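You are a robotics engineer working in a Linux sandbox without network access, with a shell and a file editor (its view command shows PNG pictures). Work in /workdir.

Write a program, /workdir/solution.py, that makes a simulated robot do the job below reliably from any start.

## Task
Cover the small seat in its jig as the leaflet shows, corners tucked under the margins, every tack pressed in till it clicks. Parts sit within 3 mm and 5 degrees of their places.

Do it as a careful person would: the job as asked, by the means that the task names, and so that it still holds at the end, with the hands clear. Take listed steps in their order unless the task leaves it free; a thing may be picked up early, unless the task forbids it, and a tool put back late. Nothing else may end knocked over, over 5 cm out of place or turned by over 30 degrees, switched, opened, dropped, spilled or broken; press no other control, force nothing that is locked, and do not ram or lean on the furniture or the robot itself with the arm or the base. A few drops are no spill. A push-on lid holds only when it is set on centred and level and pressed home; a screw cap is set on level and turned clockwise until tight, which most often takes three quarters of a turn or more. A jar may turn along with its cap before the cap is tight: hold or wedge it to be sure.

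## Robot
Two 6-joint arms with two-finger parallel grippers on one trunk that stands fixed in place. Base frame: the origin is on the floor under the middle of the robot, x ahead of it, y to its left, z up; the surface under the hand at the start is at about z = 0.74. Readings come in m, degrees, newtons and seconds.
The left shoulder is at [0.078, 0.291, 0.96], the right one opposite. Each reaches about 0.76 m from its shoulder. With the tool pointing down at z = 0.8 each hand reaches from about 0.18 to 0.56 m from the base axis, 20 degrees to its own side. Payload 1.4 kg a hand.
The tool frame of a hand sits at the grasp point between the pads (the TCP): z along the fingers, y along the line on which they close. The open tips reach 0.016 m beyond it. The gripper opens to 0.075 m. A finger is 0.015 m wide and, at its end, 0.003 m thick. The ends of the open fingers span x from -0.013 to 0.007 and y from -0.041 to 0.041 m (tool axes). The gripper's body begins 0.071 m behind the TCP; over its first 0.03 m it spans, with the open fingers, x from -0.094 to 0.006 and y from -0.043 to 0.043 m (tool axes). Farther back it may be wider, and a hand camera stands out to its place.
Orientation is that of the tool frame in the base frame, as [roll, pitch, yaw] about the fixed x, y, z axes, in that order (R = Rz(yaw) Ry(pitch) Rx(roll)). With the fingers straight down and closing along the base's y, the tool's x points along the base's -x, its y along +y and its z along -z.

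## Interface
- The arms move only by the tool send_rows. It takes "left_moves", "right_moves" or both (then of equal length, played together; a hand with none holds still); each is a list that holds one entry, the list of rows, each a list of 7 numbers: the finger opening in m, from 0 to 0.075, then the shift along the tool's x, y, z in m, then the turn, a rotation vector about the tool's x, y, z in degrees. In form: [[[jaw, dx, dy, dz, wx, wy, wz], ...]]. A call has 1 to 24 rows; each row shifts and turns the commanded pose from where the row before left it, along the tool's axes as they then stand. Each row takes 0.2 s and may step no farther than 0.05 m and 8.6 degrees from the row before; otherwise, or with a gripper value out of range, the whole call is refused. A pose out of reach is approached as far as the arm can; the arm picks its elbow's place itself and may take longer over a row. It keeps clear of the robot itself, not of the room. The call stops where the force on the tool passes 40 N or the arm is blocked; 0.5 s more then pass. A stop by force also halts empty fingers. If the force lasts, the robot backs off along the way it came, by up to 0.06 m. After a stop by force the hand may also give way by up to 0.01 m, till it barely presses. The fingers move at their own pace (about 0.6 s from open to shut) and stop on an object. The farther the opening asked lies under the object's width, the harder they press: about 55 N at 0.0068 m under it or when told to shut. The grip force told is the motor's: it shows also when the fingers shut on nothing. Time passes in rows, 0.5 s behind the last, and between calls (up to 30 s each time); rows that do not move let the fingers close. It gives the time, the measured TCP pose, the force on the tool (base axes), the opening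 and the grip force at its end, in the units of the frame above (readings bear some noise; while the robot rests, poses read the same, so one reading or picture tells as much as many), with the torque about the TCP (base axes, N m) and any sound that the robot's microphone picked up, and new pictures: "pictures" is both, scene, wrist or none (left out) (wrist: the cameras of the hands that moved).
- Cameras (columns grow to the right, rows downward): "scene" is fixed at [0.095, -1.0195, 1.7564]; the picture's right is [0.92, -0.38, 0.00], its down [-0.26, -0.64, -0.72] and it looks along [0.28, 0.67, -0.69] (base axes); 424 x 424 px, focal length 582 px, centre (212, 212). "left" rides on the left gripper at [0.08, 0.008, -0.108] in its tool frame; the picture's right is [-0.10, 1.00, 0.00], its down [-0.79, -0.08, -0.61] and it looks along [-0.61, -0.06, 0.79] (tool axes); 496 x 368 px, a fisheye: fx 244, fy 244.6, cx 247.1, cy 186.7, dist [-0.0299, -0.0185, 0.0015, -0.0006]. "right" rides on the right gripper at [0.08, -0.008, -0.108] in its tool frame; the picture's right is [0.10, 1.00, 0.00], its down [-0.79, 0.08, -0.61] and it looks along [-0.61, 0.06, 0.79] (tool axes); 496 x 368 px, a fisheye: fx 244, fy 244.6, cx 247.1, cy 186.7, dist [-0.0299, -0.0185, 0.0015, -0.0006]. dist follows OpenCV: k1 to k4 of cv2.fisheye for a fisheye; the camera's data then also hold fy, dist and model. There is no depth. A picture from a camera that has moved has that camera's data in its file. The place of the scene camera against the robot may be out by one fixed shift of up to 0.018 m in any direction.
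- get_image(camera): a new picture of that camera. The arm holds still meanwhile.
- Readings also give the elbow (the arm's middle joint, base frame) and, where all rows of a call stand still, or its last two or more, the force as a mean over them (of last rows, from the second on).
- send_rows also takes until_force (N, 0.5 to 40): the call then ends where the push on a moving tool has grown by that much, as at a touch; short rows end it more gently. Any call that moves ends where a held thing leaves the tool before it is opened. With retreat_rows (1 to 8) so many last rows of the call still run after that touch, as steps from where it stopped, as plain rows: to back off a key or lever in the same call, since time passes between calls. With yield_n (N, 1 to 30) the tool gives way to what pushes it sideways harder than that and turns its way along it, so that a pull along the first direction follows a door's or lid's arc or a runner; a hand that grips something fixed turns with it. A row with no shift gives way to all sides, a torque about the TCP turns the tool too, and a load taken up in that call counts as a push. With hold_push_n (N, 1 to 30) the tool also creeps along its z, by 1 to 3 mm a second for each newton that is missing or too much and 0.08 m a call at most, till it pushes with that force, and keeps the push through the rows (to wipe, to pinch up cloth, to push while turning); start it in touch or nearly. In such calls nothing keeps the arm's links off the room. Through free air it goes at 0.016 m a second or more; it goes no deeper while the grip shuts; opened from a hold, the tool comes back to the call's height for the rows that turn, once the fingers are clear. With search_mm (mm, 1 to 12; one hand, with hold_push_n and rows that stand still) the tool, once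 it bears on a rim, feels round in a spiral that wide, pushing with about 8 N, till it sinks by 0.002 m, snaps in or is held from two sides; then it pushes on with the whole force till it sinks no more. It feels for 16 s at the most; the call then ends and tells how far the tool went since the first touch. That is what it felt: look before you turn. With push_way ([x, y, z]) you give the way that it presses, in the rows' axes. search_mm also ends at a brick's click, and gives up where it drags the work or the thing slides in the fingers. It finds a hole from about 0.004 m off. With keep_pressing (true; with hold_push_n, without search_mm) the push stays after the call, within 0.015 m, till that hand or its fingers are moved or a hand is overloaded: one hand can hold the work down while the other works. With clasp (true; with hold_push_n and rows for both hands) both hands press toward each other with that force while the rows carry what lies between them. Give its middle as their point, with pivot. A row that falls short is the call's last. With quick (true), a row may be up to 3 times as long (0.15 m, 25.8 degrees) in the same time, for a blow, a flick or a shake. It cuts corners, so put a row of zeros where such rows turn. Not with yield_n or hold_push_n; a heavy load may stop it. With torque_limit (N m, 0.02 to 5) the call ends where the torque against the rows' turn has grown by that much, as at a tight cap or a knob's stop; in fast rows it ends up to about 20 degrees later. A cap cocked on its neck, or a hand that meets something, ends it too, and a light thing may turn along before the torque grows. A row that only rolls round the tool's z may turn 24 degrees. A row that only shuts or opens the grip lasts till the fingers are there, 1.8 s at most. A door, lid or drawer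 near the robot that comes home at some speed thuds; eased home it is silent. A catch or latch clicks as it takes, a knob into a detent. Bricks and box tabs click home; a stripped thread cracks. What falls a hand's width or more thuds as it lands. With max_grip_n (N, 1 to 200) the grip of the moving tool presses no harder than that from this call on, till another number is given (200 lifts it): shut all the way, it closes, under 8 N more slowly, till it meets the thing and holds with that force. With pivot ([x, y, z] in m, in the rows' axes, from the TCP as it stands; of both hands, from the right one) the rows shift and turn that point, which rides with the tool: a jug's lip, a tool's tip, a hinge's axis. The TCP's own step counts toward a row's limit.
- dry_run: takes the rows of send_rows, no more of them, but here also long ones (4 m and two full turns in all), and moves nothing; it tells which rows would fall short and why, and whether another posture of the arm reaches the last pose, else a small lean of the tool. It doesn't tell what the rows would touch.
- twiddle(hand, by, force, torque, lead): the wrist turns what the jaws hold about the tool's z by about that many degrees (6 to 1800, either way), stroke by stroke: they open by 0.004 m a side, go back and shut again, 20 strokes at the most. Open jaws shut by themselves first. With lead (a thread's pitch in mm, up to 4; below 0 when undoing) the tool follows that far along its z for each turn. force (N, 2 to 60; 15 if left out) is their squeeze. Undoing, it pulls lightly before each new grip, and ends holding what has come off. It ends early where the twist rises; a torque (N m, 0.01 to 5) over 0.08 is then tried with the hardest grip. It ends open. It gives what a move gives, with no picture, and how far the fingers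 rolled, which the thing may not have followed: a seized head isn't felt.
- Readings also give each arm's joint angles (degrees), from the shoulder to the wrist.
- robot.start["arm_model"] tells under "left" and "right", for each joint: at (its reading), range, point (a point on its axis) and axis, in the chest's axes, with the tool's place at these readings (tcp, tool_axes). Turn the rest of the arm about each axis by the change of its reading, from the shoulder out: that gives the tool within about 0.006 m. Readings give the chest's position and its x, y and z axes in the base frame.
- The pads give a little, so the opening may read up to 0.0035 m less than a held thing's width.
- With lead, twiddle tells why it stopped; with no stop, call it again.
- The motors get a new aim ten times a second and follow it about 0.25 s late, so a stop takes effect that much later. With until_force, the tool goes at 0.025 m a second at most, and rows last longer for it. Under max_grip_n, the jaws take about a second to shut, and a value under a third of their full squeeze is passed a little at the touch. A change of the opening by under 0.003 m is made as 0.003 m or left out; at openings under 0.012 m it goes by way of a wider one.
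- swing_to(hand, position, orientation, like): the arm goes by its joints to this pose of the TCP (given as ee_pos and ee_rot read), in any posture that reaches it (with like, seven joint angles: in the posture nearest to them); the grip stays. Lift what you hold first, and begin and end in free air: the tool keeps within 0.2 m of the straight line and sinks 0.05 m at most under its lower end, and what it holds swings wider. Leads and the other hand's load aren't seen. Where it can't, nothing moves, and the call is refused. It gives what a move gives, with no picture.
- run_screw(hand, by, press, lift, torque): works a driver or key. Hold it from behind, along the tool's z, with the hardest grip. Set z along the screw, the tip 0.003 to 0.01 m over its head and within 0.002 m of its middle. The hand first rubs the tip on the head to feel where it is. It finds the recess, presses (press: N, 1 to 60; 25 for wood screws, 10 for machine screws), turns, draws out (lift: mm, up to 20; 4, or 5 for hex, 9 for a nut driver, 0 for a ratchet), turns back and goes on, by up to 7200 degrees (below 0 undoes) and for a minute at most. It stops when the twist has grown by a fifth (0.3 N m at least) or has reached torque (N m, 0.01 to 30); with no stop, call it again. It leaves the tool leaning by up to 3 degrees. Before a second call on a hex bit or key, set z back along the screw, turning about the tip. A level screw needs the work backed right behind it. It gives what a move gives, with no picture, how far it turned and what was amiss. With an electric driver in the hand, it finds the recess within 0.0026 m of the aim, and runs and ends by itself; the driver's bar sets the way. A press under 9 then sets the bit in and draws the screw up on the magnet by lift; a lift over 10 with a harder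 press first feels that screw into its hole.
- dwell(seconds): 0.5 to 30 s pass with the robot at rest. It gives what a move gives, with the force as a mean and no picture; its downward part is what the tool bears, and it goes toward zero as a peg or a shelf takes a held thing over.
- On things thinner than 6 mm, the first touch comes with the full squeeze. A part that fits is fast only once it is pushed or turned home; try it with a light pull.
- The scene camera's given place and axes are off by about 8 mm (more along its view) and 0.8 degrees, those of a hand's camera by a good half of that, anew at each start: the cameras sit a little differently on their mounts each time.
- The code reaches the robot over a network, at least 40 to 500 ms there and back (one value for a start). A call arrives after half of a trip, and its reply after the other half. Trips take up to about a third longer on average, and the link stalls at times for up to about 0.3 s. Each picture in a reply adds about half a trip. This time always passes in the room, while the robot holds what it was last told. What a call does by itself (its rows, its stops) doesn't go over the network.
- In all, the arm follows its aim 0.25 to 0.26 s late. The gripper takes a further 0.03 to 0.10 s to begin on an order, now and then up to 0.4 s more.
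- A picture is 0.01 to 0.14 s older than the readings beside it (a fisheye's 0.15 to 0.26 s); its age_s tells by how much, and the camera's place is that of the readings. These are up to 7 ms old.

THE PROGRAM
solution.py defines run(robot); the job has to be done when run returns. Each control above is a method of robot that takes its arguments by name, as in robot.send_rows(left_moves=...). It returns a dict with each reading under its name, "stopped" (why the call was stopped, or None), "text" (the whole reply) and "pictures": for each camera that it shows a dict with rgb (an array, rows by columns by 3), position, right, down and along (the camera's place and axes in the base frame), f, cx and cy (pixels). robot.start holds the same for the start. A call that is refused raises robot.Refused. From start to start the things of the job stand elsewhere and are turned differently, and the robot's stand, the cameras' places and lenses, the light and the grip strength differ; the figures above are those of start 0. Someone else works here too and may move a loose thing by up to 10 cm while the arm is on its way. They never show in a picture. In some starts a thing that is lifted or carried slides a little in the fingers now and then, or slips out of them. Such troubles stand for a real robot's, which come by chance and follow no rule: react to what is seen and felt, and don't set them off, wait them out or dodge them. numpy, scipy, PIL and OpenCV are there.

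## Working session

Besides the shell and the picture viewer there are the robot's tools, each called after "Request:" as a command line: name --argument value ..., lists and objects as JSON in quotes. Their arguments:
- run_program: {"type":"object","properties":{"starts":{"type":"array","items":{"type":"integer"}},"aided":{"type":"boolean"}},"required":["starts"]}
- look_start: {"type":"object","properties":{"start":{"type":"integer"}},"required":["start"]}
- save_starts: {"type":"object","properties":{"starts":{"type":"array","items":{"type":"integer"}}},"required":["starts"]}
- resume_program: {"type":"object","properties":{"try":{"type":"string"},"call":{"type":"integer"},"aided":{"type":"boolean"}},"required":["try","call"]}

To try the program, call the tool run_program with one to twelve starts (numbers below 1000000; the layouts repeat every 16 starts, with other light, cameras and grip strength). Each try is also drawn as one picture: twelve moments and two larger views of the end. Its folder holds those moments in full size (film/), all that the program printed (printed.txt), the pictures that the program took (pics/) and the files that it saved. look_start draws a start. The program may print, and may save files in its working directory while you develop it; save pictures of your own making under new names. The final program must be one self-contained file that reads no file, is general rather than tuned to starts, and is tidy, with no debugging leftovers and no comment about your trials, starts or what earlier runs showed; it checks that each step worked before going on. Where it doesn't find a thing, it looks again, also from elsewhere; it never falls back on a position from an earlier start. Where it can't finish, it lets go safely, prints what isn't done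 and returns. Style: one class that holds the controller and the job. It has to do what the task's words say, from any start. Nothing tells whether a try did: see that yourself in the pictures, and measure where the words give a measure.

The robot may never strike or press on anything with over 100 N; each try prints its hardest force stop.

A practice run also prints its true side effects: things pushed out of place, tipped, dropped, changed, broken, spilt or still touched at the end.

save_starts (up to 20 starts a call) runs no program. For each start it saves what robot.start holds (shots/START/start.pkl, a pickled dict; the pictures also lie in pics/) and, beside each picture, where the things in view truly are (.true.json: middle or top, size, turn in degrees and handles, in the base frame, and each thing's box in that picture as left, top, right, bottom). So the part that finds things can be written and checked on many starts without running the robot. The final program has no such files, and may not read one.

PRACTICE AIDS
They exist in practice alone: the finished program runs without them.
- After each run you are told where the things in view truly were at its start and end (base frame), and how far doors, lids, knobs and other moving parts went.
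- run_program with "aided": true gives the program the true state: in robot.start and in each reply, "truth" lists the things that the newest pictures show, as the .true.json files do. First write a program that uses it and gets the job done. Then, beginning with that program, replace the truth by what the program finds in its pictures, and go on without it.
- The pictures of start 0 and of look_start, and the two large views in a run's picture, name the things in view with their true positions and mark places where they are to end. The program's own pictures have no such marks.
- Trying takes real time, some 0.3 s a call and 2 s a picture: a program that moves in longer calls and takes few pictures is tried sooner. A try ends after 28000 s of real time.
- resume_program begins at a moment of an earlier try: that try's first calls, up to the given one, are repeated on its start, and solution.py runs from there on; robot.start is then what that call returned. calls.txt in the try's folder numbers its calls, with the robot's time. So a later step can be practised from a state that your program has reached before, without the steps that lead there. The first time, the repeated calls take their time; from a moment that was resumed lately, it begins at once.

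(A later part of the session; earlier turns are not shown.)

```bash
cd /workdir && sed -n 520,960p core.py
```

```text
        jac[:3] -= skew(lever) @ jac[3:]
        jac[:3, SHIFT] = jac[3:, TURN] = view.tool_rot
        return jac

    def make_view(self, arm, picture):
        axes = squared(np.array([picture[k] for k in ('right', 'down', 'along')]).T)
        reading = Bag(**{**vars(arm.now), 'rot': axes @ arm.camera_rot.T})
        view = Bag(side=arm.side, reading=reading, rgb=picture['rgb'].astype(np.float32), width=arm.width, marks=[])
        self.place_view(view, self.slack_near(arm, reading.q))
        view.free = self.hand_mask(view)
        return view

    def new_part(self, pose, spread):
        """Add the unknown pose (x, y, z, turns about x, y, z) of a thing to the fit; returns where it is kept."""
        self.prior, self.spread, self.fit = np.r_[self.prior, pose], np.r_[self.spread, spread], np.r_[self.fit, pose]
        self.covariance = np.pad(self.covariance, (0, 6))
        self.covariance[-6:, -6:] = np.diag(np.square(spread))
        return slice(len(self.fit) - 6, len(self.fit))

    def set_flap(self, flap, angle, doubt):
        edges = [FLAP_LENGTH * turn(np.radians(angle + k * doubt) * flap.axis) @ UP for k in (-1.4, 1.4)]
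        self.boxes[flap.name] = bounds([flap.pivot + side * flap.half * flap.axis + edge
                                        for side in (1, -1) for edge in edges + [0]], 0.001)
        if len(flap.eyelets):
            flap.part = self.new_part(np.r_[flap.pivot, np.radians(angle) * flap.axis],
                                      np.r_[[0.0002 + 0.00006 * doubt] * 2, 0.0002,
                                            np.radians(doubt) * np.abs(flap.axis) + 1e-4])

    def set_slab(self, slab, pos, rot, spread):
        slab.part = self.new_part(np.r_[pos, rotvec(rot)], spread)
        self.boxes[slab.name] = bounds(self.on_part(slab.part, SLAB_CORNERS), 0)

    def on_part(self, part, points):
        if part is None:
            return np.array(points, float)
        return self.fit[part][:3] + np.asarray(points, float) @ turn(self.fit[part][3:]).T

    def mark_model(self, view, marks):
        """Where marks (part, point) should show, how that depends on the fit, and on the joints' play."""
        arm = self.arms[view.side]
        place = self.place_view(view)
        points = np.array([view.tool_pos + view.tool_rot @ mark[1] if mark[0] == 'hand' else self.on_part(*mark[:2])
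                           for mark in marks])
        pixels = project(view, points)
        slopes = np.stack([project(view, points + step) - pixels for step in 1e-6 * np.eye(3)], -1) / 1e-6
        jac = np.zeros((len(marks), 2, len(self.fit)))
        for row, slope, point, pixel, mark in zip(jac, slopes, points, pixels, marks):
            own = np.hstack([-slope, slope @ skew(point - view.pos)]) @ place
            own[:, LENS] = np.c_[pixel - view.lens.centre, np.eye(2)]
            if mark[0] == 'hand':
                own[:, ZERO] = own[:, BASE.start:LENS.start] = 0
            row[:, arm.params] = own
            if isinstance(mark[0], slice):
                row[:, mark[0]] = np.hstack([slope, -slope @ skew(point - self.fit[mark[0]][:3])])
        jac = jac.reshape(-1, len(self.fit))
        return pixels.ravel(), jac, jac[:, arm.params][:, ZERO] * SLACK

    def weigh(self, view):
        """Turn a picture's marks (part, point, pixel, blur) into their share of the normal equations."""
        pixels, jac, play = self.mark_model(view, view.marks)
        miss = np.concatenate([mark[2] for mark in view.marks]) - pixels
        noise = np.diag(np.repeat([mark[3] for mark in view.marks], 2) ** 2) + play @ play.T
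        root = np.linalg.cholesky(noise)
        view.rows = solve_triangular(root, jac, lower=True)
        view.values = solve_triangular(root, miss + jac @ self.fit, lower=True)
        view.slack = SLACK * (play.T @ np.linalg.solve(noise, miss))

    def refit(self, views):
        for view in views:
            self.weigh(view)
        normal, right = np.diag(self.spread ** -2.), self.prior / self.spread ** 2
        for view in self.sightings:
            n = view.rows.shape[1]
            normal[:n, :n] += view.rows.T @ view.rows
            right[:n] += view.rows.T @ view.values
        self.covariance = np.linalg.inv(normal)
        self.fit = self.covariance @ right

    def learn(self, view, marks):
        """Refine the fit by the marks seen in a picture, leaving out those that don't agree with the rest."""
        marks = list(marks)
        while marks:
            pixels, jac, play = self.mark_model(view, marks)
            miss = np.concatenate([mark[2] for mark in marks]) - pixels
            doubt = jac @ self.covariance @ jac.T
            noise = np.diag(np.repeat([mark[3] for mark in marks], 2) ** 2 + 1e-3 * np.diag(doubt)) + play @ play.T
            sureness = np.linalg.inv(doubt + 2 * noise)
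            odd = np.abs(sureness @ miss / np.sqrt(np.diag(sureness))).reshape(-1, 2).max(1)
            if odd.max() < 4:
                break
            marks.pop(odd.argmax())
        arm = self.arms[view.side]
        if marks:
            view.marks = marks
            self.sightings.append(view)
            own = [other for other in self.sightings if other.side == view.side]
            for _ in range(3):
                self.refit(own if len(own) < 16 else [view])
            self.weigh(view)
            arm.slack, arm.slack_at = view.slack, view.reading.q
        self.place_view(view, self.slack_near(arm, view.reading.q))
        return len(marks)

    def doubts(self, view, part, points, normal):
        """How far from its place in a plane each point may show; infinite where it is out of sight."""
        pixels, jac, play = self.mark_model(view, [(part, point) for point in points])
        blur = np.sqrt((((jac @ self.covariance) * jac).sum(1) + (play ** 2).sum(1)).reshape(-1, 2).max(1))
        rays = self.on_part(part, points) - view.pos
        grain = (rays ** 2).sum(1) / (np.abs(rays @ normal) + 1e-6) / view.lens.focal[0]
        shows = sample(view.free, pixels.reshape(-1, 2)) * (np.abs(unit(rays) @ normal) > 0.3)
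        return np.where(shows, (3 * blur + 1) * grain, np.inf), grain

    def hole_marks(self, view, holes, part, points):
        """Pair the holes seen in a picture with the drilled holes of a part."""
        places = self.on_part(part, points)
        reach = min(self.doubts(view, part, points, UP)[0].min() + 0.002, 0.022)
        seen = on_level(view, holes, places[:, 2].mean())[:, :2]
        _, pairs, _, _ = match_pattern(places[:, :2], seen, np.arange(-8, 9, 2) if reach > 0.008 else [0], reach, 0.004)
        return [(part, points[i], holes[k], 0.15) for i, k in pairs if len(pairs) >= (1 if reach < 0.008 else 3)]

    def ring_marks(self, view, part, points, axes, radius, stuff):
        """Find the round openings of a part in a picture."""
        axes = axes @ turn(self.fit[part][3:]).T
        marks = []
        for point, reach, grain in zip(points, *self.doubts(view, part, points, np.cross(*axes))):
            if reach < 0.05 and radius > 2.5 * grain:
                places, scores = ring_map(view, self.on_part(part, point), axes, radius, min(reach, 0.018), stuff)
                middle, share = ring_middle(view, places[scores.argmax()], axes, radius)
                if scores.max() > 0.55 and share > 0.65:
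                    marks.append((part, point, project(view, middle), 0.3 / share ** 2))
        return marks

    def find_marks(self, view):
        holes = wood_holes(view.rgb)
        marks = self.tip_marks(view)
        for rack in (RACK_HOLES[:5], RACK_HOLES[5:]):
            marks += self.hole_marks(view, holes, None, rack)
        if self.ply.part and not self.ply.covered:
            marks += self.hole_marks(view, holes, self.ply.part, PLY_HOLES)
        for slab in (self.foam, self.ply):
            if slab.part:
                marks += self.ring_marks(view, slab.part, FINGER_HOLES, np.eye(3)[:2], FINGER_HOLE_RADIUS, slab.name)
        for flap in self.margins:
            if flap.part:
                facing = np.sign((view.pos - flap.pivot) @ turn(self.fit[flap.part][3:]) @ flap.inward)
                marks += self.ring_marks(view, flap.part, flap.eyelets + 0.001 * facing * flap.inward,
                                         np.array([flap.axis, UP]), EYELET_RADIUS, 'linen')
        return marks

    def look(self, arm):
        """Take a picture and refine the fit by all that is known in it."""
        view = self.picture(arm)
        self.learn(view, self.find_marks(view))
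        return view

    def tip_marks(self, view):
        """The hand's own fingertips, where they stand against something bright."""
        marks = []
        for side in (1, -1) if view.width > 0.04 else ():
            point = FINGERTIP + [0, side * (view.width / 2 + 0.0013), 0]
            tip, base = project(view, view.tool_pos + np.array([point, point - [0.004, 0, 0.01]]) @ view.tool_rot.T)
            way = unit(base - tip)
            along, across = np.mgrid[-26:26:0.25, -20:20:0.25]
            pixels = tip + along[..., None] * way + across[..., None] * [way[1], -way[0]]
            red = sample(view.rgb[..., 0], pixels)
            bright, dark = np.median(red[:24]), np.percentile(red[-40:], 12)
            _, labels, boxes, _ = cv2.connectedComponentsWithStats((red < (bright + dark) / 2).astype(np.uint8))
            finger = labels == np.bincount(labels[-8:].ravel(), minlength=2)[1:].argmax() + 1
            if bright < 1.9 * dark or not finger.any() or finger[:24].any():
                continue
            end = along[finger].min()
            if 15 < (finger & (along < end + 6)).sum() / 16 < 45:
                marks.append(('hand', point, pixels[finger & (along < end + 2)].mean(0) - way, 0.5))
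        return marks

    def hand_mask(self, view):
        """The pixels that the arm's own hand leaves free."""
        free = np.zeros(view.rgb.shape[:2], np.uint8)
        cv2.circle(free, tuple(int(v) for v in view.lens.centre), 255, 1, -1)
        x, z, thickness = FINGER.T
        for side in (1, -1):
            edges = [np.c_[x, side * (view.width / 2 + y), z] for y in (0 * x - 0.0005, thickness + 0.0005)]
            for k in range(len(FINGER) // 2 - 1):
                slab = np.vstack([edge[[k, k + 1, -k - 1, -k - 2]] for edge in edges])
                pixels = project(view, view.tool_pos + slab @ view.tool_rot.T)
                cv2.fillConvexPoly(free, cv2.convexHull(pixels.round().astype(np.int32)), 0)
        free[int(view.lens.centre[1]) + 65:, 100:395] = 0
        return cv2.erode(free, np.ones((3, 3)))

    def tint(self, view):
        """Work out, pixel by pixel, what looks like a tack's head and what like its pin."""
        if hasattr(view, 'head'):
            return
        rgb = cv2.GaussianBlur(view.rgb, (0, 0), 0.7)
        red, green, blue = rgb[::3, ::3].reshape(-1, 3).T
        mat = (green > 1.08 * red) & (green > 1.03 * blue) & (green > 35) & (blue > 0.85 * red)
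        arm = self.arms[view.side]
        if mat.sum() > 1500:
            arm.mat = np.median(np.c_[red, green, blue][mat], 0)
        red, green, blue = (rgb * MAT_COLOUR / arm.mat + 3).transpose(2, 0, 1)
        plain = ramp(np.log(red / np.maximum(green, blue)), -0.15, -0.03)
        wood = ramp(np.log(red / blue), 0.36, 0.5) * ramp(red, 35, 55)
        pale = ramp(blue - cv2.morphologyEx(blue, cv2.MORPH_OPEN, np.ones((9, 9))), 12, 50)
        view.head = plain * (1 - wood) * ramp(green, 125, 100)
        view.pin = pale * (1 - wood)
        rows, columns = np.mgrid[:rgb.shape[0]:4, :rgb.shape[1]:4]
        ground = on_level(view, np.stack([columns, rows], -1) + 1.5, TABLE)[..., 0].astype(np.float32)
        view.on_table = cv2.resize(np.clip(ground, -1, 1), rgb.shape[1::-1]) > TABLE_EDGE + 0.002

    def patch(self, view, point):
        """The surroundings of a point as the camera faces them, weighted for tack_match."""
        self.tint(view)
        ray = unit(point - view.pos)
        across = unit(np.cross(ray, view.rot[:, 1]))
        patch = Bag(eye=view.pos, ray=ray, distance=np.linalg.norm(point - view.pos),
                    plane=np.array([across, np.cross(ray, across)]))
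        grid = np.mgrid[-0.024:0.0241:0.001, -0.024:0.0241:0.001].reshape(2, -1).T
        patch.grid = grid[np.linalg.norm(grid, axis=1) < 0.024]
        pixels = project(view, point + patch.grid @ patch.plane)
        head, pin, free, on_table = (sample(layer.astype(np.float32), pixels)
                                     for layer in (view.head, view.pin, view.free, view.on_table))
        patch.head = free * np.minimum(2 * head - 1, on_table) / 180
        patch.pin = free * (2 * pin + 0.6 * head - 0.7) / 120
        patch.seen = free[np.linalg.norm(patch.grid, axis=1) < 0.01].mean()
        return patch

    def spot_tacks(self, view):
        """The pixels at the middles of blobs that may be the heads of tacks."""
        self.tint(view)
        blobs = ((view.head > 0.5) & view.on_table & (view.free > 0)).astype(np.uint8)
        blobs = cv2.morphologyEx(blobs, cv2.MORPH_OPEN, cv2.getStructuringElement(cv2.MORPH_ELLIPSE, (4, 4)))
        _, _, boxes, middles = cv2.connectedComponentsWithStats(blobs)
        found = []
        for box, middle in zip(boxes[1:], middles[1:]):
            place = on_level(view, middle - 0.5, 0.004)
            size = np.linalg.norm(place - view.pos) / view.lens.focal[0]
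            if size < 0.0014 and 3e-5 < box[4] * size ** 2 < 5e-4 and max(box[2:4]) * size < 0.035:
                found.append(middle - 0.5)
        return found

    def fit_tack(self, views, pixel):
        """The tack at a pixel of the first view that best explains all views: resting on the mat, table or a rack."""
        best = None
        for ground in (0., TABLE, RACK_HOLES[0, 2] + 0.002):
            start = on_level(views[0], pixel, ground + 0.006)
            inside = min(start[0] - MAT_FRONT, MAT_SIDE - abs(start[1]))
            in_rack = np.linalg.norm(RACK_HOLES[:, :2] - start[:2], axis=1).min() < 0.007
            if not (inside > -0.006 if ground == 0 else inside < 0.003 if ground < 0 else in_rack):
                continue
            patches = [self.patch(view, start) for view in views]
            patches = [patch for patch in patches if patch.seen > 0.3]
            if not patches:
                continue

            def place(poses):
                rise = np.radians(poses[:, 3])
                height = ground + HEAD_RADIUS * np.abs(np.cos(rise)) + HEAD_HALF * np.abs(np.sin(rise))
                ray = patches[0].ray
                heads = start + np.c_[poses[:, :2], 0 * rise] + np.outer((height - start[2]) / ray[2], ray)
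                return heads, tack_axis(poses[:, 2], poses[:, 3])

            def rate(poses):
                return sum(tack_match(patch, *place(poses)) for patch in patches) / len(patches)

            kinds = [[(0, 0, 0, -90)]] if ground > 0 else [[(0, 0, yaw, 0) for yaw in range(0, 360, 15)], [(0, 0, 0, 90)]]
            for poses in kinds:
                poses = np.array(poses, float)
                pose = poses[rate(poses).argmax()]
                steps = np.diag([0.002, 0.002, 10, 10])[:2 if pose[3] else 4 if ground < 0 else 3]
                for _ in range(16):
                    poses = pose + np.vstack([0 * pose, steps, -steps])
                    poses[:, 3] = pose[3] if len(steps) < 4 else np.clip(poses[:, 3], 0, 40)
                    scores = rate(poses)
                    pose, steps = poses[scores.argmax()], steps * (0.5 if scores.argmax() == 0 else 1)
                    if steps[0, 0] < 0.0001:
                        break
                head, axis = (values[0] for values in place(pose[None]))
                inside = min(head[0] - MAT_FRONT, MAT_SIDE - abs(head[1]))
                overlap = -inside if ground == 0 else inside + 0.006 if ground < 0 else 0
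                score = scores.max() - 100 * max(overlap - 0.001, 0)
                if best is None or score > best.score:
                    best = Bag(head=head, axis=axis, ground=ground, score=score)
        return best

    # ---------------------------------------------------------------- keeping clear

    def obstacles(self):
        front, top = self.heading.T[0] @ ([0.175, 0, 0] - self.origin), 0.852 - self.origin[2]
        return np.array(self.fixtures + list(self.boxes.values()) + [(-1, front, -1, 1, top - 0.055, top)])

    def clearance(self, pos, rot, jaw, ground=None):
        """The least gap between the hand at a pose and anything else; a ground that it is meant to graze counts less."""
        balls, boxes = HAND if jaw is None else hand_balls(jaw), self.obstacles()
        points = pos + balls[:, :3] @ rot.T
        if ground is not None:
            boxes[np.abs(boxes[:, 5] - ground) < 0.0025, 5] -= 0.003
        gaps = box_gaps(points, boxes).min(1)
        for tack in self.tacks:
            if pos[2] < 0.1 and np.linalg.norm(tack.head - pos) < 0.2:
                gaps = np.minimum(gaps, tack_gaps(points, tack))
        return (gaps - balls[:, 3]).min()

    def reaches(self, arm, pos, rot, rise=0.025):
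        """Whether the arm gets to a pose and to one above it with some joint travel to spare."""
        for lift in {0, rise}:
            goal = self.posture(arm, pos + lift * UP, rot) if self.stretch(arm, pos + lift * UP, rot) < 0.52 else None
            if goal is None or min((goal.q - arm.low).min(), (arm.high - goal.q).min()) < 0.03:
                return False
        return True

    def stretch(self, arm, pos, rot):
        """How far the wrist would be from the shoulder at a pose."""
        wrist = self.origin + self.heading @ (pos - rot @ [0.044, 0, 0.1665]) - arm.points[0]
        out, fingers = unit(wrist * [1, 1, 0]), self.heading @ rot[:, 2]
        return np.linalg.norm(wrist - 0.074 * unit(out * (fingers @ out) + UP * fingers[2]) - 0.02 * out - 0.041 * UP)

    def above(self, arm, pos, rot, rise):
        """A place over a pose, drawn back as far as the arm needs, or None."""
        places = (pos + [-back, 0, rise] for back in (0, 0.004, 0.01, 0.02, 0.04))
        return next((place for place in places if self.reaches(arm, place, rot, 0)), None)

    def nearest_arms(self, point):
        return sorted(self.arms.values(), key=lambda arm: np.linalg.norm(self.origin + self.heading @ point - arm.points[0]))

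    def radial(self, arm, point):
        """The bearing of a point from the arm's foot."""
        return bearing(point - self.heading.T @ (arm.points[0] - self.origin))

    def vantage(self, arm, point, distance=0.19, turns=(0, 30, -30, 60, -60, 90, -90)):
        """A free pose from which the hand's camera looks down on a point, or None."""
        for pitch, farther in ((-5, 0), (-5, 0.03), (10, 0.02), (10, 0.06), (25, 0.06), (25, 0.1), (35, 0.13)):
            for turned in turns:
                rot = attitude(self.radial(arm, point) + turned, pitch)
                pos = point - rot @ (arm.camera_pos + (distance + farther) * np.array([-0.33, 0, 0.944]))
                if self.clearance(pos, rot, 0.06) > 0.012 and self.reaches(arm, pos, rot, 0):
                    return pos, rot
        return None

    # ---------------------------------------------------------------- moving

    def send(self, arm, rows, rest=0, **options):
        """Play rows and then so many still ones, 24 to a call."""
        rows = rows + [[float(arm.jaw)] + [0.] * 6] * rest
        for i in range(0, len(rows), 24):
            self.take(self.robot.send_rows(**{arm.side + '_moves': [rows[i:i + 24]]}, **options))
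            if self.reply['stopped']:
                arm.aim = arm.now.pos, arm.now.rot
                break
        return self.reply

    def rows_to(self, arm, pos, rot, step):
        """Rows that take the arm's aim straight to a pose as the readings give it."""
        here, axes = arm.aim
        twist = rotvec(axes.T @ rot)
        count = int(max(np.linalg.norm(pos - here) / step, np.degrees(np.linalg.norm(twist)) / 8.4)) + 1
        rows = []
        for _ in range(count):
            rows.append([float(v) for v in (arm.jaw, *(axes.T @ (pos - here) / count), *np.degrees(twist / count))])
            axes = axes @ turn(twist / count)
        arm.aim = pos, rot
        return rows

    def move(self, arm, *poses, step=0.03, **options):
        """Go through poses of the jig's frame in straight lines."""
        goals = [self.goal(arm, pos, rot) for pos, rot in poses]
        return self.send(arm, [row for goal in goals for row in self.rows_to(arm, goal.pos, goal.rot, step)], **options)

    def nudge(self, arm, shift, spin=(0, 0, 0), step=0.01, **options):
        """Shift and turn the aim by so much in the jig's frame."""
        pos, rot = arm.aim
        return self.send(arm, self.rows_to(arm, pos + self.heading @ shift, turn(self.heading @ spin) @ rot, step),
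                         **options)

    def lag(self, arm):
        """How far the tool is from its aim, in the jig's axes."""
        return self.heading.T @ (arm.now.pos - arm.aim[0])

    def resync(self, arm):
        """In free air the tool follows its aim; where it is far off, the robot has cut the aim short."""
        off = np.linalg.norm(self.lag(arm)) > 0.012 or np.linalg.norm(rotvec(arm.aim[1].T @ arm.now.rot)) > 0.05
        if off:
            arm.aim = arm.now.pos, arm.now.rot
        return off

    def ease(self, arm, shift, spin, rows=2, swirl=0., **options):
        """Shift and turn the aim with a dying quiver, which keeps the joints from sticking; maybe circling on the way."""
        pos, rot = arm.aim
        quivering = []
        for k in range(1, rows + 8):
            share, size = min(k / rows, 1), min((rows + 7 - k) / 8, 1)
            circle = swirl * np.array([np.cos(k * 1.3), np.sin(k * 1.3), 0]) * (k < rows)
            quivering += self.rows_to(arm, pos + share * shift + circle,
                                      turn(share * spin) @ rot @ turn((-1) ** k * size * QUIVER), 0.045)
        return self.send(arm, quivering, **options)

    def steer(self, arm, pos, rot, gain=1., **options):
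        """Ease the aim on by as much as the tool is off a pose, which makes up for a load's sag."""
        goal = self.goal(arm, pos, rot)
        return self.ease(arm, gain * (goal.pos - arm.now.pos), gain * rotvec(goal.rot @ arm.now.rot.T), **options)

    def close_in(self, arm, pos, rot, within=0.0008, rows=2):
        """Steer till the tool is at a pose; the height matters least."""
        for attempt in range(4):
            if self.reply['stopped'] or np.linalg.norm((pos - self.tool(arm)[0]) * [1, 1, 0.3]) < within:
                break
            self.steer(arm, pos, rot, gain=0.7 if attempt else 1, rows=2 if attempt else rows)

    def settle(self, arm, pos, rot, within=0.0007, rows=2):
        """Go to a near pose in free air and take out what the soft joints leave over."""
        goal = self.goal(arm, pos, rot)
        self.ease(arm, goal.pos - arm.aim[0], rotvec(goal.rot @ arm.aim[1].T), rows)
        self.close_in(arm, pos, rot, within)
        if np.linalg.norm((pos - self.tool(arm)[0]) * [1, 1, 0.5]) > 0.004:
            raise Trouble(f'the {arm.side} hand doesn\'t get to its place')

    def raised(self, arm, pos, rot, level):
        """Joint angles for a pose lifted to a level, drawn in if it is out of reach there."""
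        inward = unit((self.heading.T @ (arm.points[0] - self.origin) - pos) * [1, 1, 0])
        for back in (0, 0.02, 0.05, -0.03, -0.06):
            goal = self.posture(arm, np.r_[pos[:2], max(pos[2], level)] + back * inward, rot)
            if goal is not None:
                return goal.q
        return None

    def route(self, arm, pos, rot, goal):
        """Joint angles from here to a goal, by way of the lowest level at which the hand stays clear."""
        here, axes = self.tool(arm)
        offset = self.heading @ here + self.origin - arm.now.pos, self.heading @ pos + self.origin - goal.pos
        twist = (rotvec(self.heading @ axes @ arm.now.rot.T), rotvec(self.heading @ rot @ goal.rot.T))
        best = (-np.inf, None)
        for level in (-1, 0.06, 0.09, 0.125, 0.16, 0.21):
            stops = [arm.now.q, goal.q]
            if level > 0:
                if level < min(here[2], pos[2]):
                    continue
                stops[1:1] = [self.raised(arm, p, r, level) for p, r in ((here, axes), (pos, rot)) if p[2] < level]
                if any(q is None for q in stops):
                    continue
            legs = [np.linspace(a, b, int(np.abs((b - a) * [2, 2, 1.5, 1, 1, 1]).max() / 0.13) + 2)[1:]
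                    for a, b in zip(stops, stops[1:])]
            way = np.vstack([arm.now.q] + legs)
```

```bash
cd /workdir && sed -n 960,1390p core.py
```

```text
            way = np.vstack([arm.now.q] + legs)
            gaps, places = [], []
            for share, q in zip(np.linspace(0, 1, len(way)), way):
                p, r = forward(arm, q)[:2]
                p = self.heading.T @ (p + (1 - share) * offset[0] + share * offset[1] - self.origin)
                r = self.heading.T @ turn((1 - share) * twist[0] + share * twist[1]) @ r
                gaps.append(self.clearance(p, r, max(arm.jaw, arm.width)))
                places.append(p)
            gone = np.r_[0, np.cumsum(np.linalg.norm(np.diff(places, axis=0), axis=1))]
            wanted = np.minimum(0.7 * gaps[0] + 0.2 * gone, 0.7 * gaps[-1] + 0.2 * (gone[-1] - gone))
            spare = (gaps - np.minimum(wanted, 0.025 + arm.reach_down))[1:-1].min(initial=1)
            if spare > best[0] and min(gaps[1:]) > min(0, gaps[0]):
                best = (spare, legs)
                if spare > -0.001:
                    break
        if best[1] is None:
            raise Trouble(f'the {arm.side} hand has no clear way')
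        return best[1]

    def travel(self, arm, pos, rot, jaw=None):
        """Go to a pose in free air, by the joints and over whatever is in the way."""
        self.resync(arm)
        goal = self.goal(arm, pos, rot)
        arm.jaw = arm.jaw if jaw is None else jaw
        rows = []
        for leg in self.route(arm, pos, rot, goal):
            for q in leg:
                rows += self.rows_to(arm, *forward(arm, q)[:2], 0.048)
            rows.append([float(arm.jaw)] + [0.] * 6)
        self.send(arm, rows, rest=1)
        if self.resync(arm) or self.reply['stopped']:
            raise Trouble(f'the {arm.side} arm was stopped on its way')
        return self.reply

    def grip(self, arm, jaw, force=None, **options):
        arm.jaw = jaw
        if force is not None:
            options['max_grip_n'] = force
        self.send(arm, [], rest=1 if force is None else 4, **options)
        return arm.width

    def press(self, arm, point, force, rows=5, **options):
        """Lean on a point with a force: put the aim where the soft joints give just that."""
        q = arm.now.q
        pos, _, points, axes = forward(arm, q)
        lever = pos + self.heading @ (point - self.tool(arm)[0]) - points
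        bend = np.cross(axes, lever) @ (self.heading @ force) / STIFFNESS
        return self.send(arm, self.rows_to(arm, *forward(arm, q + bend)[:2], 0.02), **options)

    def picture(self, arm):
        """A picture from the hand's camera, taken once the arm is at rest."""
        for _ in range(3):
            before = arm.now.q
            self.send(arm, [], rest=1, pictures='wrist')
            if np.abs(arm.now.q - before).max() < np.radians(0.25):
                break
        return self.make_view(arm, self.reply['pictures'][arm.side])

    # ---------------------------------------------------------------- finding the jig

    def park(self, arm):
        side = 1 if arm.side == 'left' else -1
        self.travel(arm, self.heading.T @ ([0.24, side * 0.5, 1.0] - self.origin), self.heading.T @ attitude(side * 45))

    def use(self, arm):
        """One arm works at a time; the other waits at its side."""
        if self.active is not None and self.active is not arm:
            self.park(self.active)
        self.active = arm

    def find_rack(self, arm):
        """Look for the arm's own rack; returns the picture, the marks of its holes and its middle in the base frame."""
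        side, holes = (1, RACK_HOLES[:5]) if arm.side == 'left' else (-1, RACK_HOLES[5:])
        for x, y, z in ((0.38, 0.3, 0.97), (0.38, 0.2, 0.97), (0.38, 0.42, 0.97), (0.3, 0.3, 0.95), (0.44, 0.3, 0.94)):
            self.travel(arm, np.array([x, side * y, z]) - self.origin, attitude(), jaw=0.075)
            view = self.picture(arm)
            pixels = wood_holes(view.rgb)
            seen = on_level(view, pixels, holes[0, 2])
            for inner in (holes, holes[[0, 1, 2, 4]], holes[[0, 1, 3, 4]], holes[[0, 2, 3, 4]]):
                _, pairs, _, _ = match_pattern(inner[:, :2], seen[:, :2], np.arange(-30, 31, 2), 0.35, 0.006)
                if len(pairs) == len(inner):
                    middle = np.mean([seen[k] - inner[i] + holes[2] for i, k in pairs], 0)
                    return view, [(None, inner[i], pixels[k], 0.15) for i, k in pairs], middle + self.origin
        raise Trouble(f'the {arm.side} rack of the jig is nowhere to be seen')

    def find_jig(self):
        """Set the jig's frame by its two racks."""
        left, right = self.arms.values()
        first, second = (left, right) if left.now.pos[1] > -right.now.pos[1] else (right, left)
        self.park(second)
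        found = {}
        for arm in (first, second):
            found[arm.side] = self.find_rack(arm)
            self.park(arm)
        self.heading = about_z(bearing(found['left'][2] - found['right'][2]) - 90)
        self.origin = (found['left'][2] + found['right'][2]) / 2 - self.heading @ RACK_HOLES.mean(0)
        self.boxes, self.fixtures = {'seat': (-0.112, 0.112, -0.137, 0.137, -1, 0.046)}, FIXTURES
        for view, marks, _ in found.values():
            self.learn(view, marks)
        for flap in self.corners + self.margins:
            self.set_flap(flap, -35, 2)
        for slab in (self.foam, self.ply):
            self.boxes[slab.name] = bounds(slab.home + SLAB_CORNERS, 0)

    def survey(self):
        """Show each hand's camera the jig from many sides, which tells the arm's errors."""
        for slab, side, arm in ((self.ply, -1, self.arms['right']), (self.foam, 1, self.arms['left'])):
            self.use(arm)
            for x, y, z, yaw, pitch in SURVEY:
                try:
                    self.travel(arm, np.array([x, side * y, z]), attitude(side * yaw, pitch), jaw=0.075)
                except Trouble:
                    continue
                view = self.picture(arm)
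                if slab.part is None:
                    self.spot_slab(view, slab, slab.home)
                self.learn(view, self.find_marks(view))
        feet = [self.heading.T @ (arm.points[0] - self.origin) + self.fit[arm.params][BASE] for arm in self.arms.values()]
        self.heading = about_z(90 - bearing(feet[0] - feet[1]))
        self.origin = np.mean([arm.points[0] for arm in self.arms.values()], 0) - self.heading @ np.mean(feet, 0)
        for _ in range(4):
            self.refit(self.sightings)

    # ---------------------------------------------------------------- the foam and the ply

    def spot_slab(self, view, slab, around):
        """Seek a slab's two finger holes in a picture and give the slab a fresh pose by them."""
        best = Bag(score=1.1, ends=None)
        for z in {slab.home[2], slab.seated, slab.seated + 0.025, slab.seated + 0.05}:
            places, scores = ring_map(view, np.r_[around[:2], z], np.eye(3)[:2], FINGER_HOLE_RADIUS, 0.15, slab.name)
            first = places[scores.argmax()]
            scores = scores * (np.abs(np.linalg.norm(places - first, axis=1) - 0.058) < 0.007)
            rough = np.array([first, places[scores.argmax()]])
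            for lean in LEANS if scores.max() > 0.5 else ():
                tilt = turn(np.radians(lean))
                rays, middle = rough - view.pos, rough.mean(0) - view.pos
                ends, shares = zip(*(ring_middle(view, view.pos + ray * (middle @ tilt[:, 2]) / (ray @ tilt[:, 2]),
                                                 tilt.T[:2], FINGER_HOLE_RADIUS) for ray in rays))
                scale = 0.058 / (np.linalg.norm(ends[0] - ends[1]) + 1e-6)
                score = scores.max() + np.mean(shares) - abs(scale - 1) - 0.01 * np.linalg.norm(lean)
                if score > best.score:
                    best = Bag(score=score, ends=view.pos + scale * (ends - view.pos), tilt=tilt, level=not any(lean))
        if best.ends is None:
            return False
        middle, rot = best.ends.mean(0), best.tilt @ about_z(bearing(best.ends[0] - best.ends[1]) % 180 - 90)
        if best.level and np.linalg.norm(middle - slab.home) < 0.02:
            self.set_slab(slab, on_level(view, project(view, middle), slab.home[2]), rot,
                          [0.008, 0.008, 0.0003, 0.002, 0.002, 0.06])
        else:
            self.set_slab(slab, middle, rot, [0.005, 0.005, 0.005, 0.03, 0.03, 0.03])
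        return True

    def find_slab(self, slab, around):
        """Look for a slab where it should be, and then all along its way to the seat."""
        slab.part = None
        for place in [around, around + [-0.07, 0, 0]] + [slab.home * [0, share, 1] for share in (0, 0.5, 1, 1.3, -0.4)]:
            for arm in self.nearest_arms(place):
                pose = self.slab_vantage(arm, place)
                if pose is not None:
                    self.use(arm)
                    self.travel(arm, *pose, jaw=0.075)
                    view = self.picture(arm)
                    found = self.spot_slab(view, slab, place)
                    self.learn(view, self.find_marks(view))
                    if found:
                        return
                    break
        raise Trouble(f'the {slab.name} is nowhere to be seen')

    def slab_vantage(self, arm, place):
        for pitch, distance in ((5, 0.2), (15, 0.2), (25, 0.22), (35, 0.24)):
            rot = attitude(self.radial(arm, place), pitch)
            pos = place - rot @ (arm.camera_pos + distance * np.array([-0.3, 0, 0.954]))
            if self.clearance(pos, rot, 0.075) > 0.02 and self.stretch(arm, pos, rot) < 0.5 and self.reaches(arm, pos, rot, 0):
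                return pos, rot
        return None

    def slab_pose(self, arm, slab, held, place, least=0., steepest=20):
        """The tool's pose that has a held slab's lowest edge at a place's height, as level as the reach allows."""
        for tilt in np.radians(np.arange(0, steepest + 1, 2)):
            axes = turn([0, -tilt, 0])
            rot = axes @ held.rot.T
            pos = place + max(slab.half[0] * np.sin(tilt), least) * UP + slab.thickness * axes[:, 2] - rot @ held.pos
            if self.stretch(arm, pos, rot) < 0.508:
                return pos, rot
        return None, None

    def plan_carry(self, slab, place, drop):
        """The arm, the slab's pose in its tool's axes and how far the slab is to drop at a place; or None."""
        middle, axes = self.fit[slab.part][:3], turn(self.fit[slab.part][3:])
        ways = [(abs(pitch - 25) / 6 + abs(roll) / 5 + tilt / 3 + more / 0.008 + (arm is not self.active) / 2,
                 arm.side, pitch, roll, tilt, drop + more)
                for arm in self.arms.values() for pitch in (0, 10, 18, 25, 28, 31, 33)
                for roll in range(-6, 7, 3) for tilt in (0, 4, 8, 10) for more in (0, 0.008)]
        for _, side, pitch, roll, tilt, fall in sorted(ways):
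            arm, (offset, rot) = self.arms[side], slab_hold(pitch, roll, slab.depth)
            held = Bag(pos=-rot.T @ offset, rot=rot.T)
            poses = [(middle + axes @ offset, axes @ rot), self.slab_pose(arm, slab, held, place, fall, tilt),
                     self.slab_pose(arm, slab, held, np.r_[place[:2], CARRY], 0, tilt + 8)]
            if all(pos is not None and self.reaches(arm, pos, rot, 0) and self.clearance(pos, rot, None) > 0.002
                   for pos, rot in poses):
                return arm, held, fall
        return None

    def take_slab(self, arm, slab, held):
        """Put the fingertips into a slab's two holes and pinch the web between them."""
        def grasp(rise):
            rot = turn(self.fit[slab.part][3:]) @ held.rot.T
            return self.above(arm, self.fit[slab.part][:3] - rot @ held.pos, rot, rise), rot

        self.travel(arm, *grasp(0.055), jaw=0.075)
        if sum(mark[0] == slab.part for mark in self.look(arm).marks) < 2:
            raise Trouble(f'the {slab.name} isn\'t where it was')
        arm.jaw = 0.054
        self.settle(arm, *grasp(slab.depth + 0.007), within=0.001, rows=4)
        self.steer(arm, *grasp(0), rows=4)
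        if self.tool(arm)[0][2] > grasp(0)[0][2] + 0.005:
            raise Trouble(f'the fingers don\'t go into the {slab.name}\'s holes')
        if not 0.018 < self.grip(arm, 0, slab.squeeze) < 0.05:
            raise Trouble(f'the fingers don\'t get hold of the {slab.name}')

    def check_hold(self, arm, name, least):
        if arm.width < least or self.reply['stopped']:
            raise Trouble(f'the {name} has left the fingers')

    def see_held_slab(self, arm, slab, held):
        """Measure how a slab hangs in the fingers."""
        self.check_hold(arm, slab.name, 0.015)
        view = self.picture(arm)
        pos, rot = view.tool_pos, view.tool_rot
        fit = outline_fit(view, slab, pos + rot @ held.pos, rot @ held.rot)
        self.note(arm, 'held', fit)
        if fit is not None:
            shift, spin = rot.T @ (fit[0] - pos) - held.pos, rotvec(rot.T @ fit[1] @ held.rot.T)
            trust = 1 if np.linalg.norm(shift) > 0.003 else 0.6
            held.pos, held.rot = held.pos + trust * shift, turn(trust * spin) @ held.rot

    def carry_slab(self, slab):
        """Take a slab by its finger holes and let it down in the seat, or first where the other arm can get at it."""
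        for place, drop in ((slab.floor * UP, slab.drop), (slab.halfway, 0.002)):
            plan = self.plan_carry(slab, place, drop)
            if plan is not None:
                break
        else:
            raise Trouble(f'neither arm can carry the {slab.name} from where it lies')
        arm, held, drop = plan
        self.use(arm)
        self.note(arm, 'plan', arm.side, np.degrees(np.arcsin(held.rot[2, :2])), drop, place)
        self.take_slab(arm, slab, held)
        rise = max(CARRY + slab.thickness - self.fit[slab.part][2], 0.02)
        slab.part = None
        self.boxes.pop(slab.name)
        pos, rot = self.tool(arm)
        self.move(arm, *((self.above(arm, pos, rot, up), rot) for up in (0.02, rise)), step=0.015)
        self.see_held_slab(arm, slab, held)

        def over(height, least=0.):
            return self.slab_pose(arm, slab, held, np.r_[place[:2], height], least)

        across = over(CARRY - self.lag(arm)[2] - 0.004)
        if across[0] is None:
            self.move(arm, (pos + 0.005 * UP, rot), step=0.015)
            raise Trouble(f'the {slab.name} hangs askew')
        self.move(arm, across, step=0.025)
        self.see_held_slab(arm, slab, held)
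        self.steer(arm, *over(CARRY - 0.012))
        self.see_held_slab(arm, slab, held)
        self.close_in(arm, *over(RIM + 0.008), rows=6)
        self.check_hold(arm, slab.name, 0.015)
        self.note(arm, 'entry', over(RIM + 0.008)[0])
        self.steer(arm, *over(place[2] - 0.001, drop), rows=12, swirl=0.0008)
        if not drop and not self.reply['stopped']:
            self.ease(arm, self.goal(arm, *over(place[2] - 0.001)).pos - arm.aim[0], np.zeros(3), rows=12, swirl=0.002)
        self.note(arm, 'down')

    def let_go(self, arm, jaw, rise=0.04):
        """Open the fingers and draw the hand up."""
        self.grip(arm, jaw)
        self.resync(arm)
        pos, rot = self.tool(arm)
        if pos[2] < 0.12:
            self.move(arm, (self.above(arm, pos, rot, rise), rot), step=0.012)

    def seat_slab(self, slab):
        around = slab.home
        for _ in range(8):
            if slab.part is None:
                self.find_slab(slab, around)
            pose = self.fit[slab.part]
            self.note(self.active, 'found', pose)
            if np.abs(pose[:2]).max() < 0.0028 and np.abs(pose[3:]).max() < 0.04 and pose[2] < slab.seated + 0.004:
                return
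            around = pose[:3].copy()
            try:
                self.carry_slab(slab)
            except Trouble as trouble:
                print(f'{trouble}; looking again')
            if slab.part is None:
                around = np.r_[self.tool(self.active)[0][:2], slab.seated]
                for flap in self.corners + self.margins:
                    self.set_flap(flap, -47, 9)
            slab.part = None
            self.let_go(self.active, 0.053)
        raise Trouble(f'the {slab.name} doesn\'t sit in the middle of the seat')

    # ---------------------------------------------------------------- the corners and the margins

    def plan_fold(self, flap):
        """The arm, the tool's axes and the way along which the shut fingers sweep a flap in and lay it flat."""
        ways = []
        for arm in self.arms.values():
            radial = self.radial(arm, flap.pivot)
            for turned, pitch, roll in product(range(-120, 121, 15), (-25, -12, 0, 12, 24, 34, 42, 48, 53), (0, 15, -15)):
                rot = attitude(radial + turned, pitch, roll)
                points = SHUT_FINGERS @ rot.T
                height, ahead = points[:, 2] - points[:, 2].min(), points @ flap.inward
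                edge, higher = (np.where(height < limit, ahead, -1).argmax() for limit in (0.009, 0.025))
                overhang = np.degrees(np.arctan((ahead[higher] - ahead[edge]) / 0.016))
                cost = max(overhang, 8) / 12 + abs(turned) / 90 + abs(roll) / 30 + abs(pitch - 12) / 60 + (arm is not self.active) / 2
                ways.append((cost, arm, rot, points[edge], points[height.argmin()]))
        sweep = [(0.047, -60)] + [(0.0315, angle) for angle in range(-60, 16, 15)]
        for _, arm, rot, edge, tip in sorted(ways, key=lambda way: way[0]):
            for along in (0,) if not len(flap.eyelets) else (0.03, -0.03, flap.half - 0.017, 0.017 - flap.half):
                hinge = flap.pivot + along * flap.axis
                way = [hinge + radius * turn(np.radians(angle) * flap.axis) @ UP - edge for radius, angle in sweep]
                way += [hinge + inward * flap.inward + up * UP - tip for inward, up in ((0.016, 0.013), (0.022, 0.))]
                way.insert(0, way[0] + 0.03 * UP)
                if (all(self.stretch(arm, pos, rot) < 0.506 for pos in way)
                        and all(self.clearance(pos + 0.002 * UP, rot, 0., RIM) > 0.0028 for pos in way)
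                        and all(self.reaches(arm, way[k], rot, 0) for k in (0, 1, -1))):
                    return arm, rot, way
        raise Trouble(f'neither hand can get at the {flap.name}')

    def fold(self, flap):
        """Sweep a flap in from outside and press it down on the ply."""
        box = self.boxes.pop(flap.name, None)
        arm, rot, way = self.plan_fold(flap)
        self.use(arm)
        self.note(arm, 'fold', flap.name, arm.side, np.round(way[1], 3), np.round(rot[:, 2], 2), np.round(rot[:, 0], 2))
        if box is not None:
            self.boxes[flap.name] = box
        self.travel(arm, way[0], rot, jaw=0.)
        self.settle(arm, way[1], rot, within=0.002, rows=4)
        self.move(arm, *((pos, rot) for pos in way[2:]), step=0.006)
        self.nudge(arm, -0.004 * UP, rest=1)
        self.note(arm, 'pressed', np.round(way[-1], 4))
        self.nudge(arm, 0.03 * UP)
        self.set_flap(flap, 92, 3)
        self.boxes.pop(flap.name)

    def flap_angle(self, flap):
        return np.degrees(self.fit[flap.part][3:] @ flap.axis)

    # ---------------------------------------------------------------- tacks

    def grasps(self, tack):
        """Ways to take a tack, each with its merit: across the head, by the pin or end to end."""
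        level = unit(tack.axis * [1, 1, 0] + 1e-9)
        heading = bearing(level)
        if abs(tack.axis[2]) > 0.85:
            ways = [('head', yaw, 0., 0., jaw) for yaw in range(-165, 181, 15) for jaw in (0.028, 0.022)]
        else:
            ways = [(kind, heading + turned + flip, along, aside, jaw) for flip in (0, 180)
                    for kind, turned, places, jaws in (
                        ('head', 0, [(0, 0), (0.003, 0), (-0.003, 0)], (0.028, 0.022)),
                        ('pin', 0, [(0.012, 0), (0.015, 0), (0.018, 0)], (0.014, 0.009)),
                        ('ends', 90, [(0.007, 0), (0.007, 0.003), (0.007, -0.003)], (0.032,)))
                    for along, aside in places for jaw in jaws]
        for kind, yaw, along, aside, jaw in ways:
            point = tack.head + along * tack.axis + aside * np.cross(UP, level)
            depth = min(0.0045 if kind == 'pin' else 0.006, point[2] - tack.ground - 0.0012)
            for pitch in (-30, -15, 0, 15, 30, 40, 47):
                rot = attitude(yaw, pitch)
                pos = point - rot @ [-0.002 + 0.005 * np.sin(np.radians(pitch)), 0, 0.013]
                pos[2] = point[2] - depth + finger_extent(rot, -UP)
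                gap = self.clearance(pos, rot, jaw, tack.ground)
                if gap > -0.0005:
                    merit = (1000 * min(gap, 0.0035) - {'head': 0, 'pin': 1.6, 'ends': 2}[kind] - abs(pitch - 5) / 60
                             - 150 * abs(along * (kind == 'head') + aside) + 20 * jaw)
                    yield Bag(kind=kind, pos=pos, rot=rot, jaw=jaw, yaw=yaw, pitch=pitch, merit=merit)

    def steep_grasp(self, arm, tack, margin=0.002):
        """A grasp with the hand laid back so far that it can then hold the tack pin down, or None."""
        if abs(tack.axis[2]) > 0.1:
            return None
        rot = attitude(bearing(-tack.axis), -STEEP)
        pos = tack.head + tack.axis * (0.0055 - finger_extent(rot, tack.axis))
        pos[2] = tack.ground + 0.0015 + finger_extent(rot, -UP)
        if self.clearance(pos, rot, 0.027, tack.ground) > margin and self.reaches(arm, pos, rot):
            return Bag(kind='head', pos=pos, rot=rot, jaw=0.027)
        return None

    def lay_bys(self, arm):
        """Free places on the mat, the handiest first, where a tack would lie right for the arm's steep grasp."""
        side = 1 if arm.side == 'left' else -1
        spots = [(x, y) for x in (-0.175, -0.16, -0.185, -0.1, -0.08) for y in np.arange(-0.4, 0.41, 0.025)]
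        spots.sort(key=lambda spot: abs(spot[0] + 0.175) + 0.3 * abs(spot[1] - side * 0.08))
        for x, y in spots:
            head = np.array([x, y, HEAD_RADIUS])
            near = min([np.linalg.norm(tack.head - head) for tack in self.tacks], default=1)
            if near < 0.04 or box_gaps(head[None], self.obstacles()[2:]).min() < 0.022:
                continue
            for yaw in (90, -90, 75, -75, 105, -105, 60, -60, 120, -120, 140, -140, 180):
                tack = Bag(head=head, axis=tack_axis(yaw, 0), ground=0.)
                if all(self.steep_grasp(arm, Bag(head=head + shift, axis=tack_axis(yaw + turned, 0), ground=0.))
                       for shift, turned in ((0, 0), ([0.005, 0, 0], 7), ([-0.005, 0, 0], -7), ([0.005, 0, 0], -7))):
                    yield tack

    def lay_down(self, arm, held, place):
        """The tool's pose that lays a held tack on its side at a place, or None."""
        for pitch, rise in sorted(((pitch, np.degrees(np.arcsin((attitude(0, pitch) @ held.axis)[2])))
                                   for pitch in (0, 15, -15, 30, -30, 40, 47)), key=lambda pair: abs(pair[1]) // 5):
            if not -8 < rise < 22:
                continue
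            rot = attitude(bearing(place.axis) - bearing(attitude(0, pitch) @ held.axis), pitch)
            pos = place.head - rot @ held.head
            pos[2] = 0.001 + max(tack_extent(rot @ held.axis, -UP) - (rot @ held.head)[2], finger_extent(rot, -UP))
            if self.clearance(pos, rot, 0.034, 0.) > 0.0025 and self.reaches(arm, pos, rot):
                return pos, rot
        return None

    def stand_pose(self, arm, held, hole):
        """The tool's pose that has a held tack's point at the mouth of a rack's hole, or None."""
        pitch = min(np.degrees(np.arctan2(held.axis[0], held.axis[2])), 53)
        for turned in (0, 20, -20, 40, -40, 55, -55, 70, -70):
            rot = attitude(self.radial(arm, hole) + turned, pitch)
            pos = hole - rot @ (held.head + PIN_END * held.axis)
            if (min(self.clearance(pos + z * UP, rot, 0.027, hole[2]) for z in (-0.011, 0.02)) > 0.002
                    and self.reaches(arm, pos - 0.011 * UP, rot, 0.035)):
                return pos, rot
        return None
```

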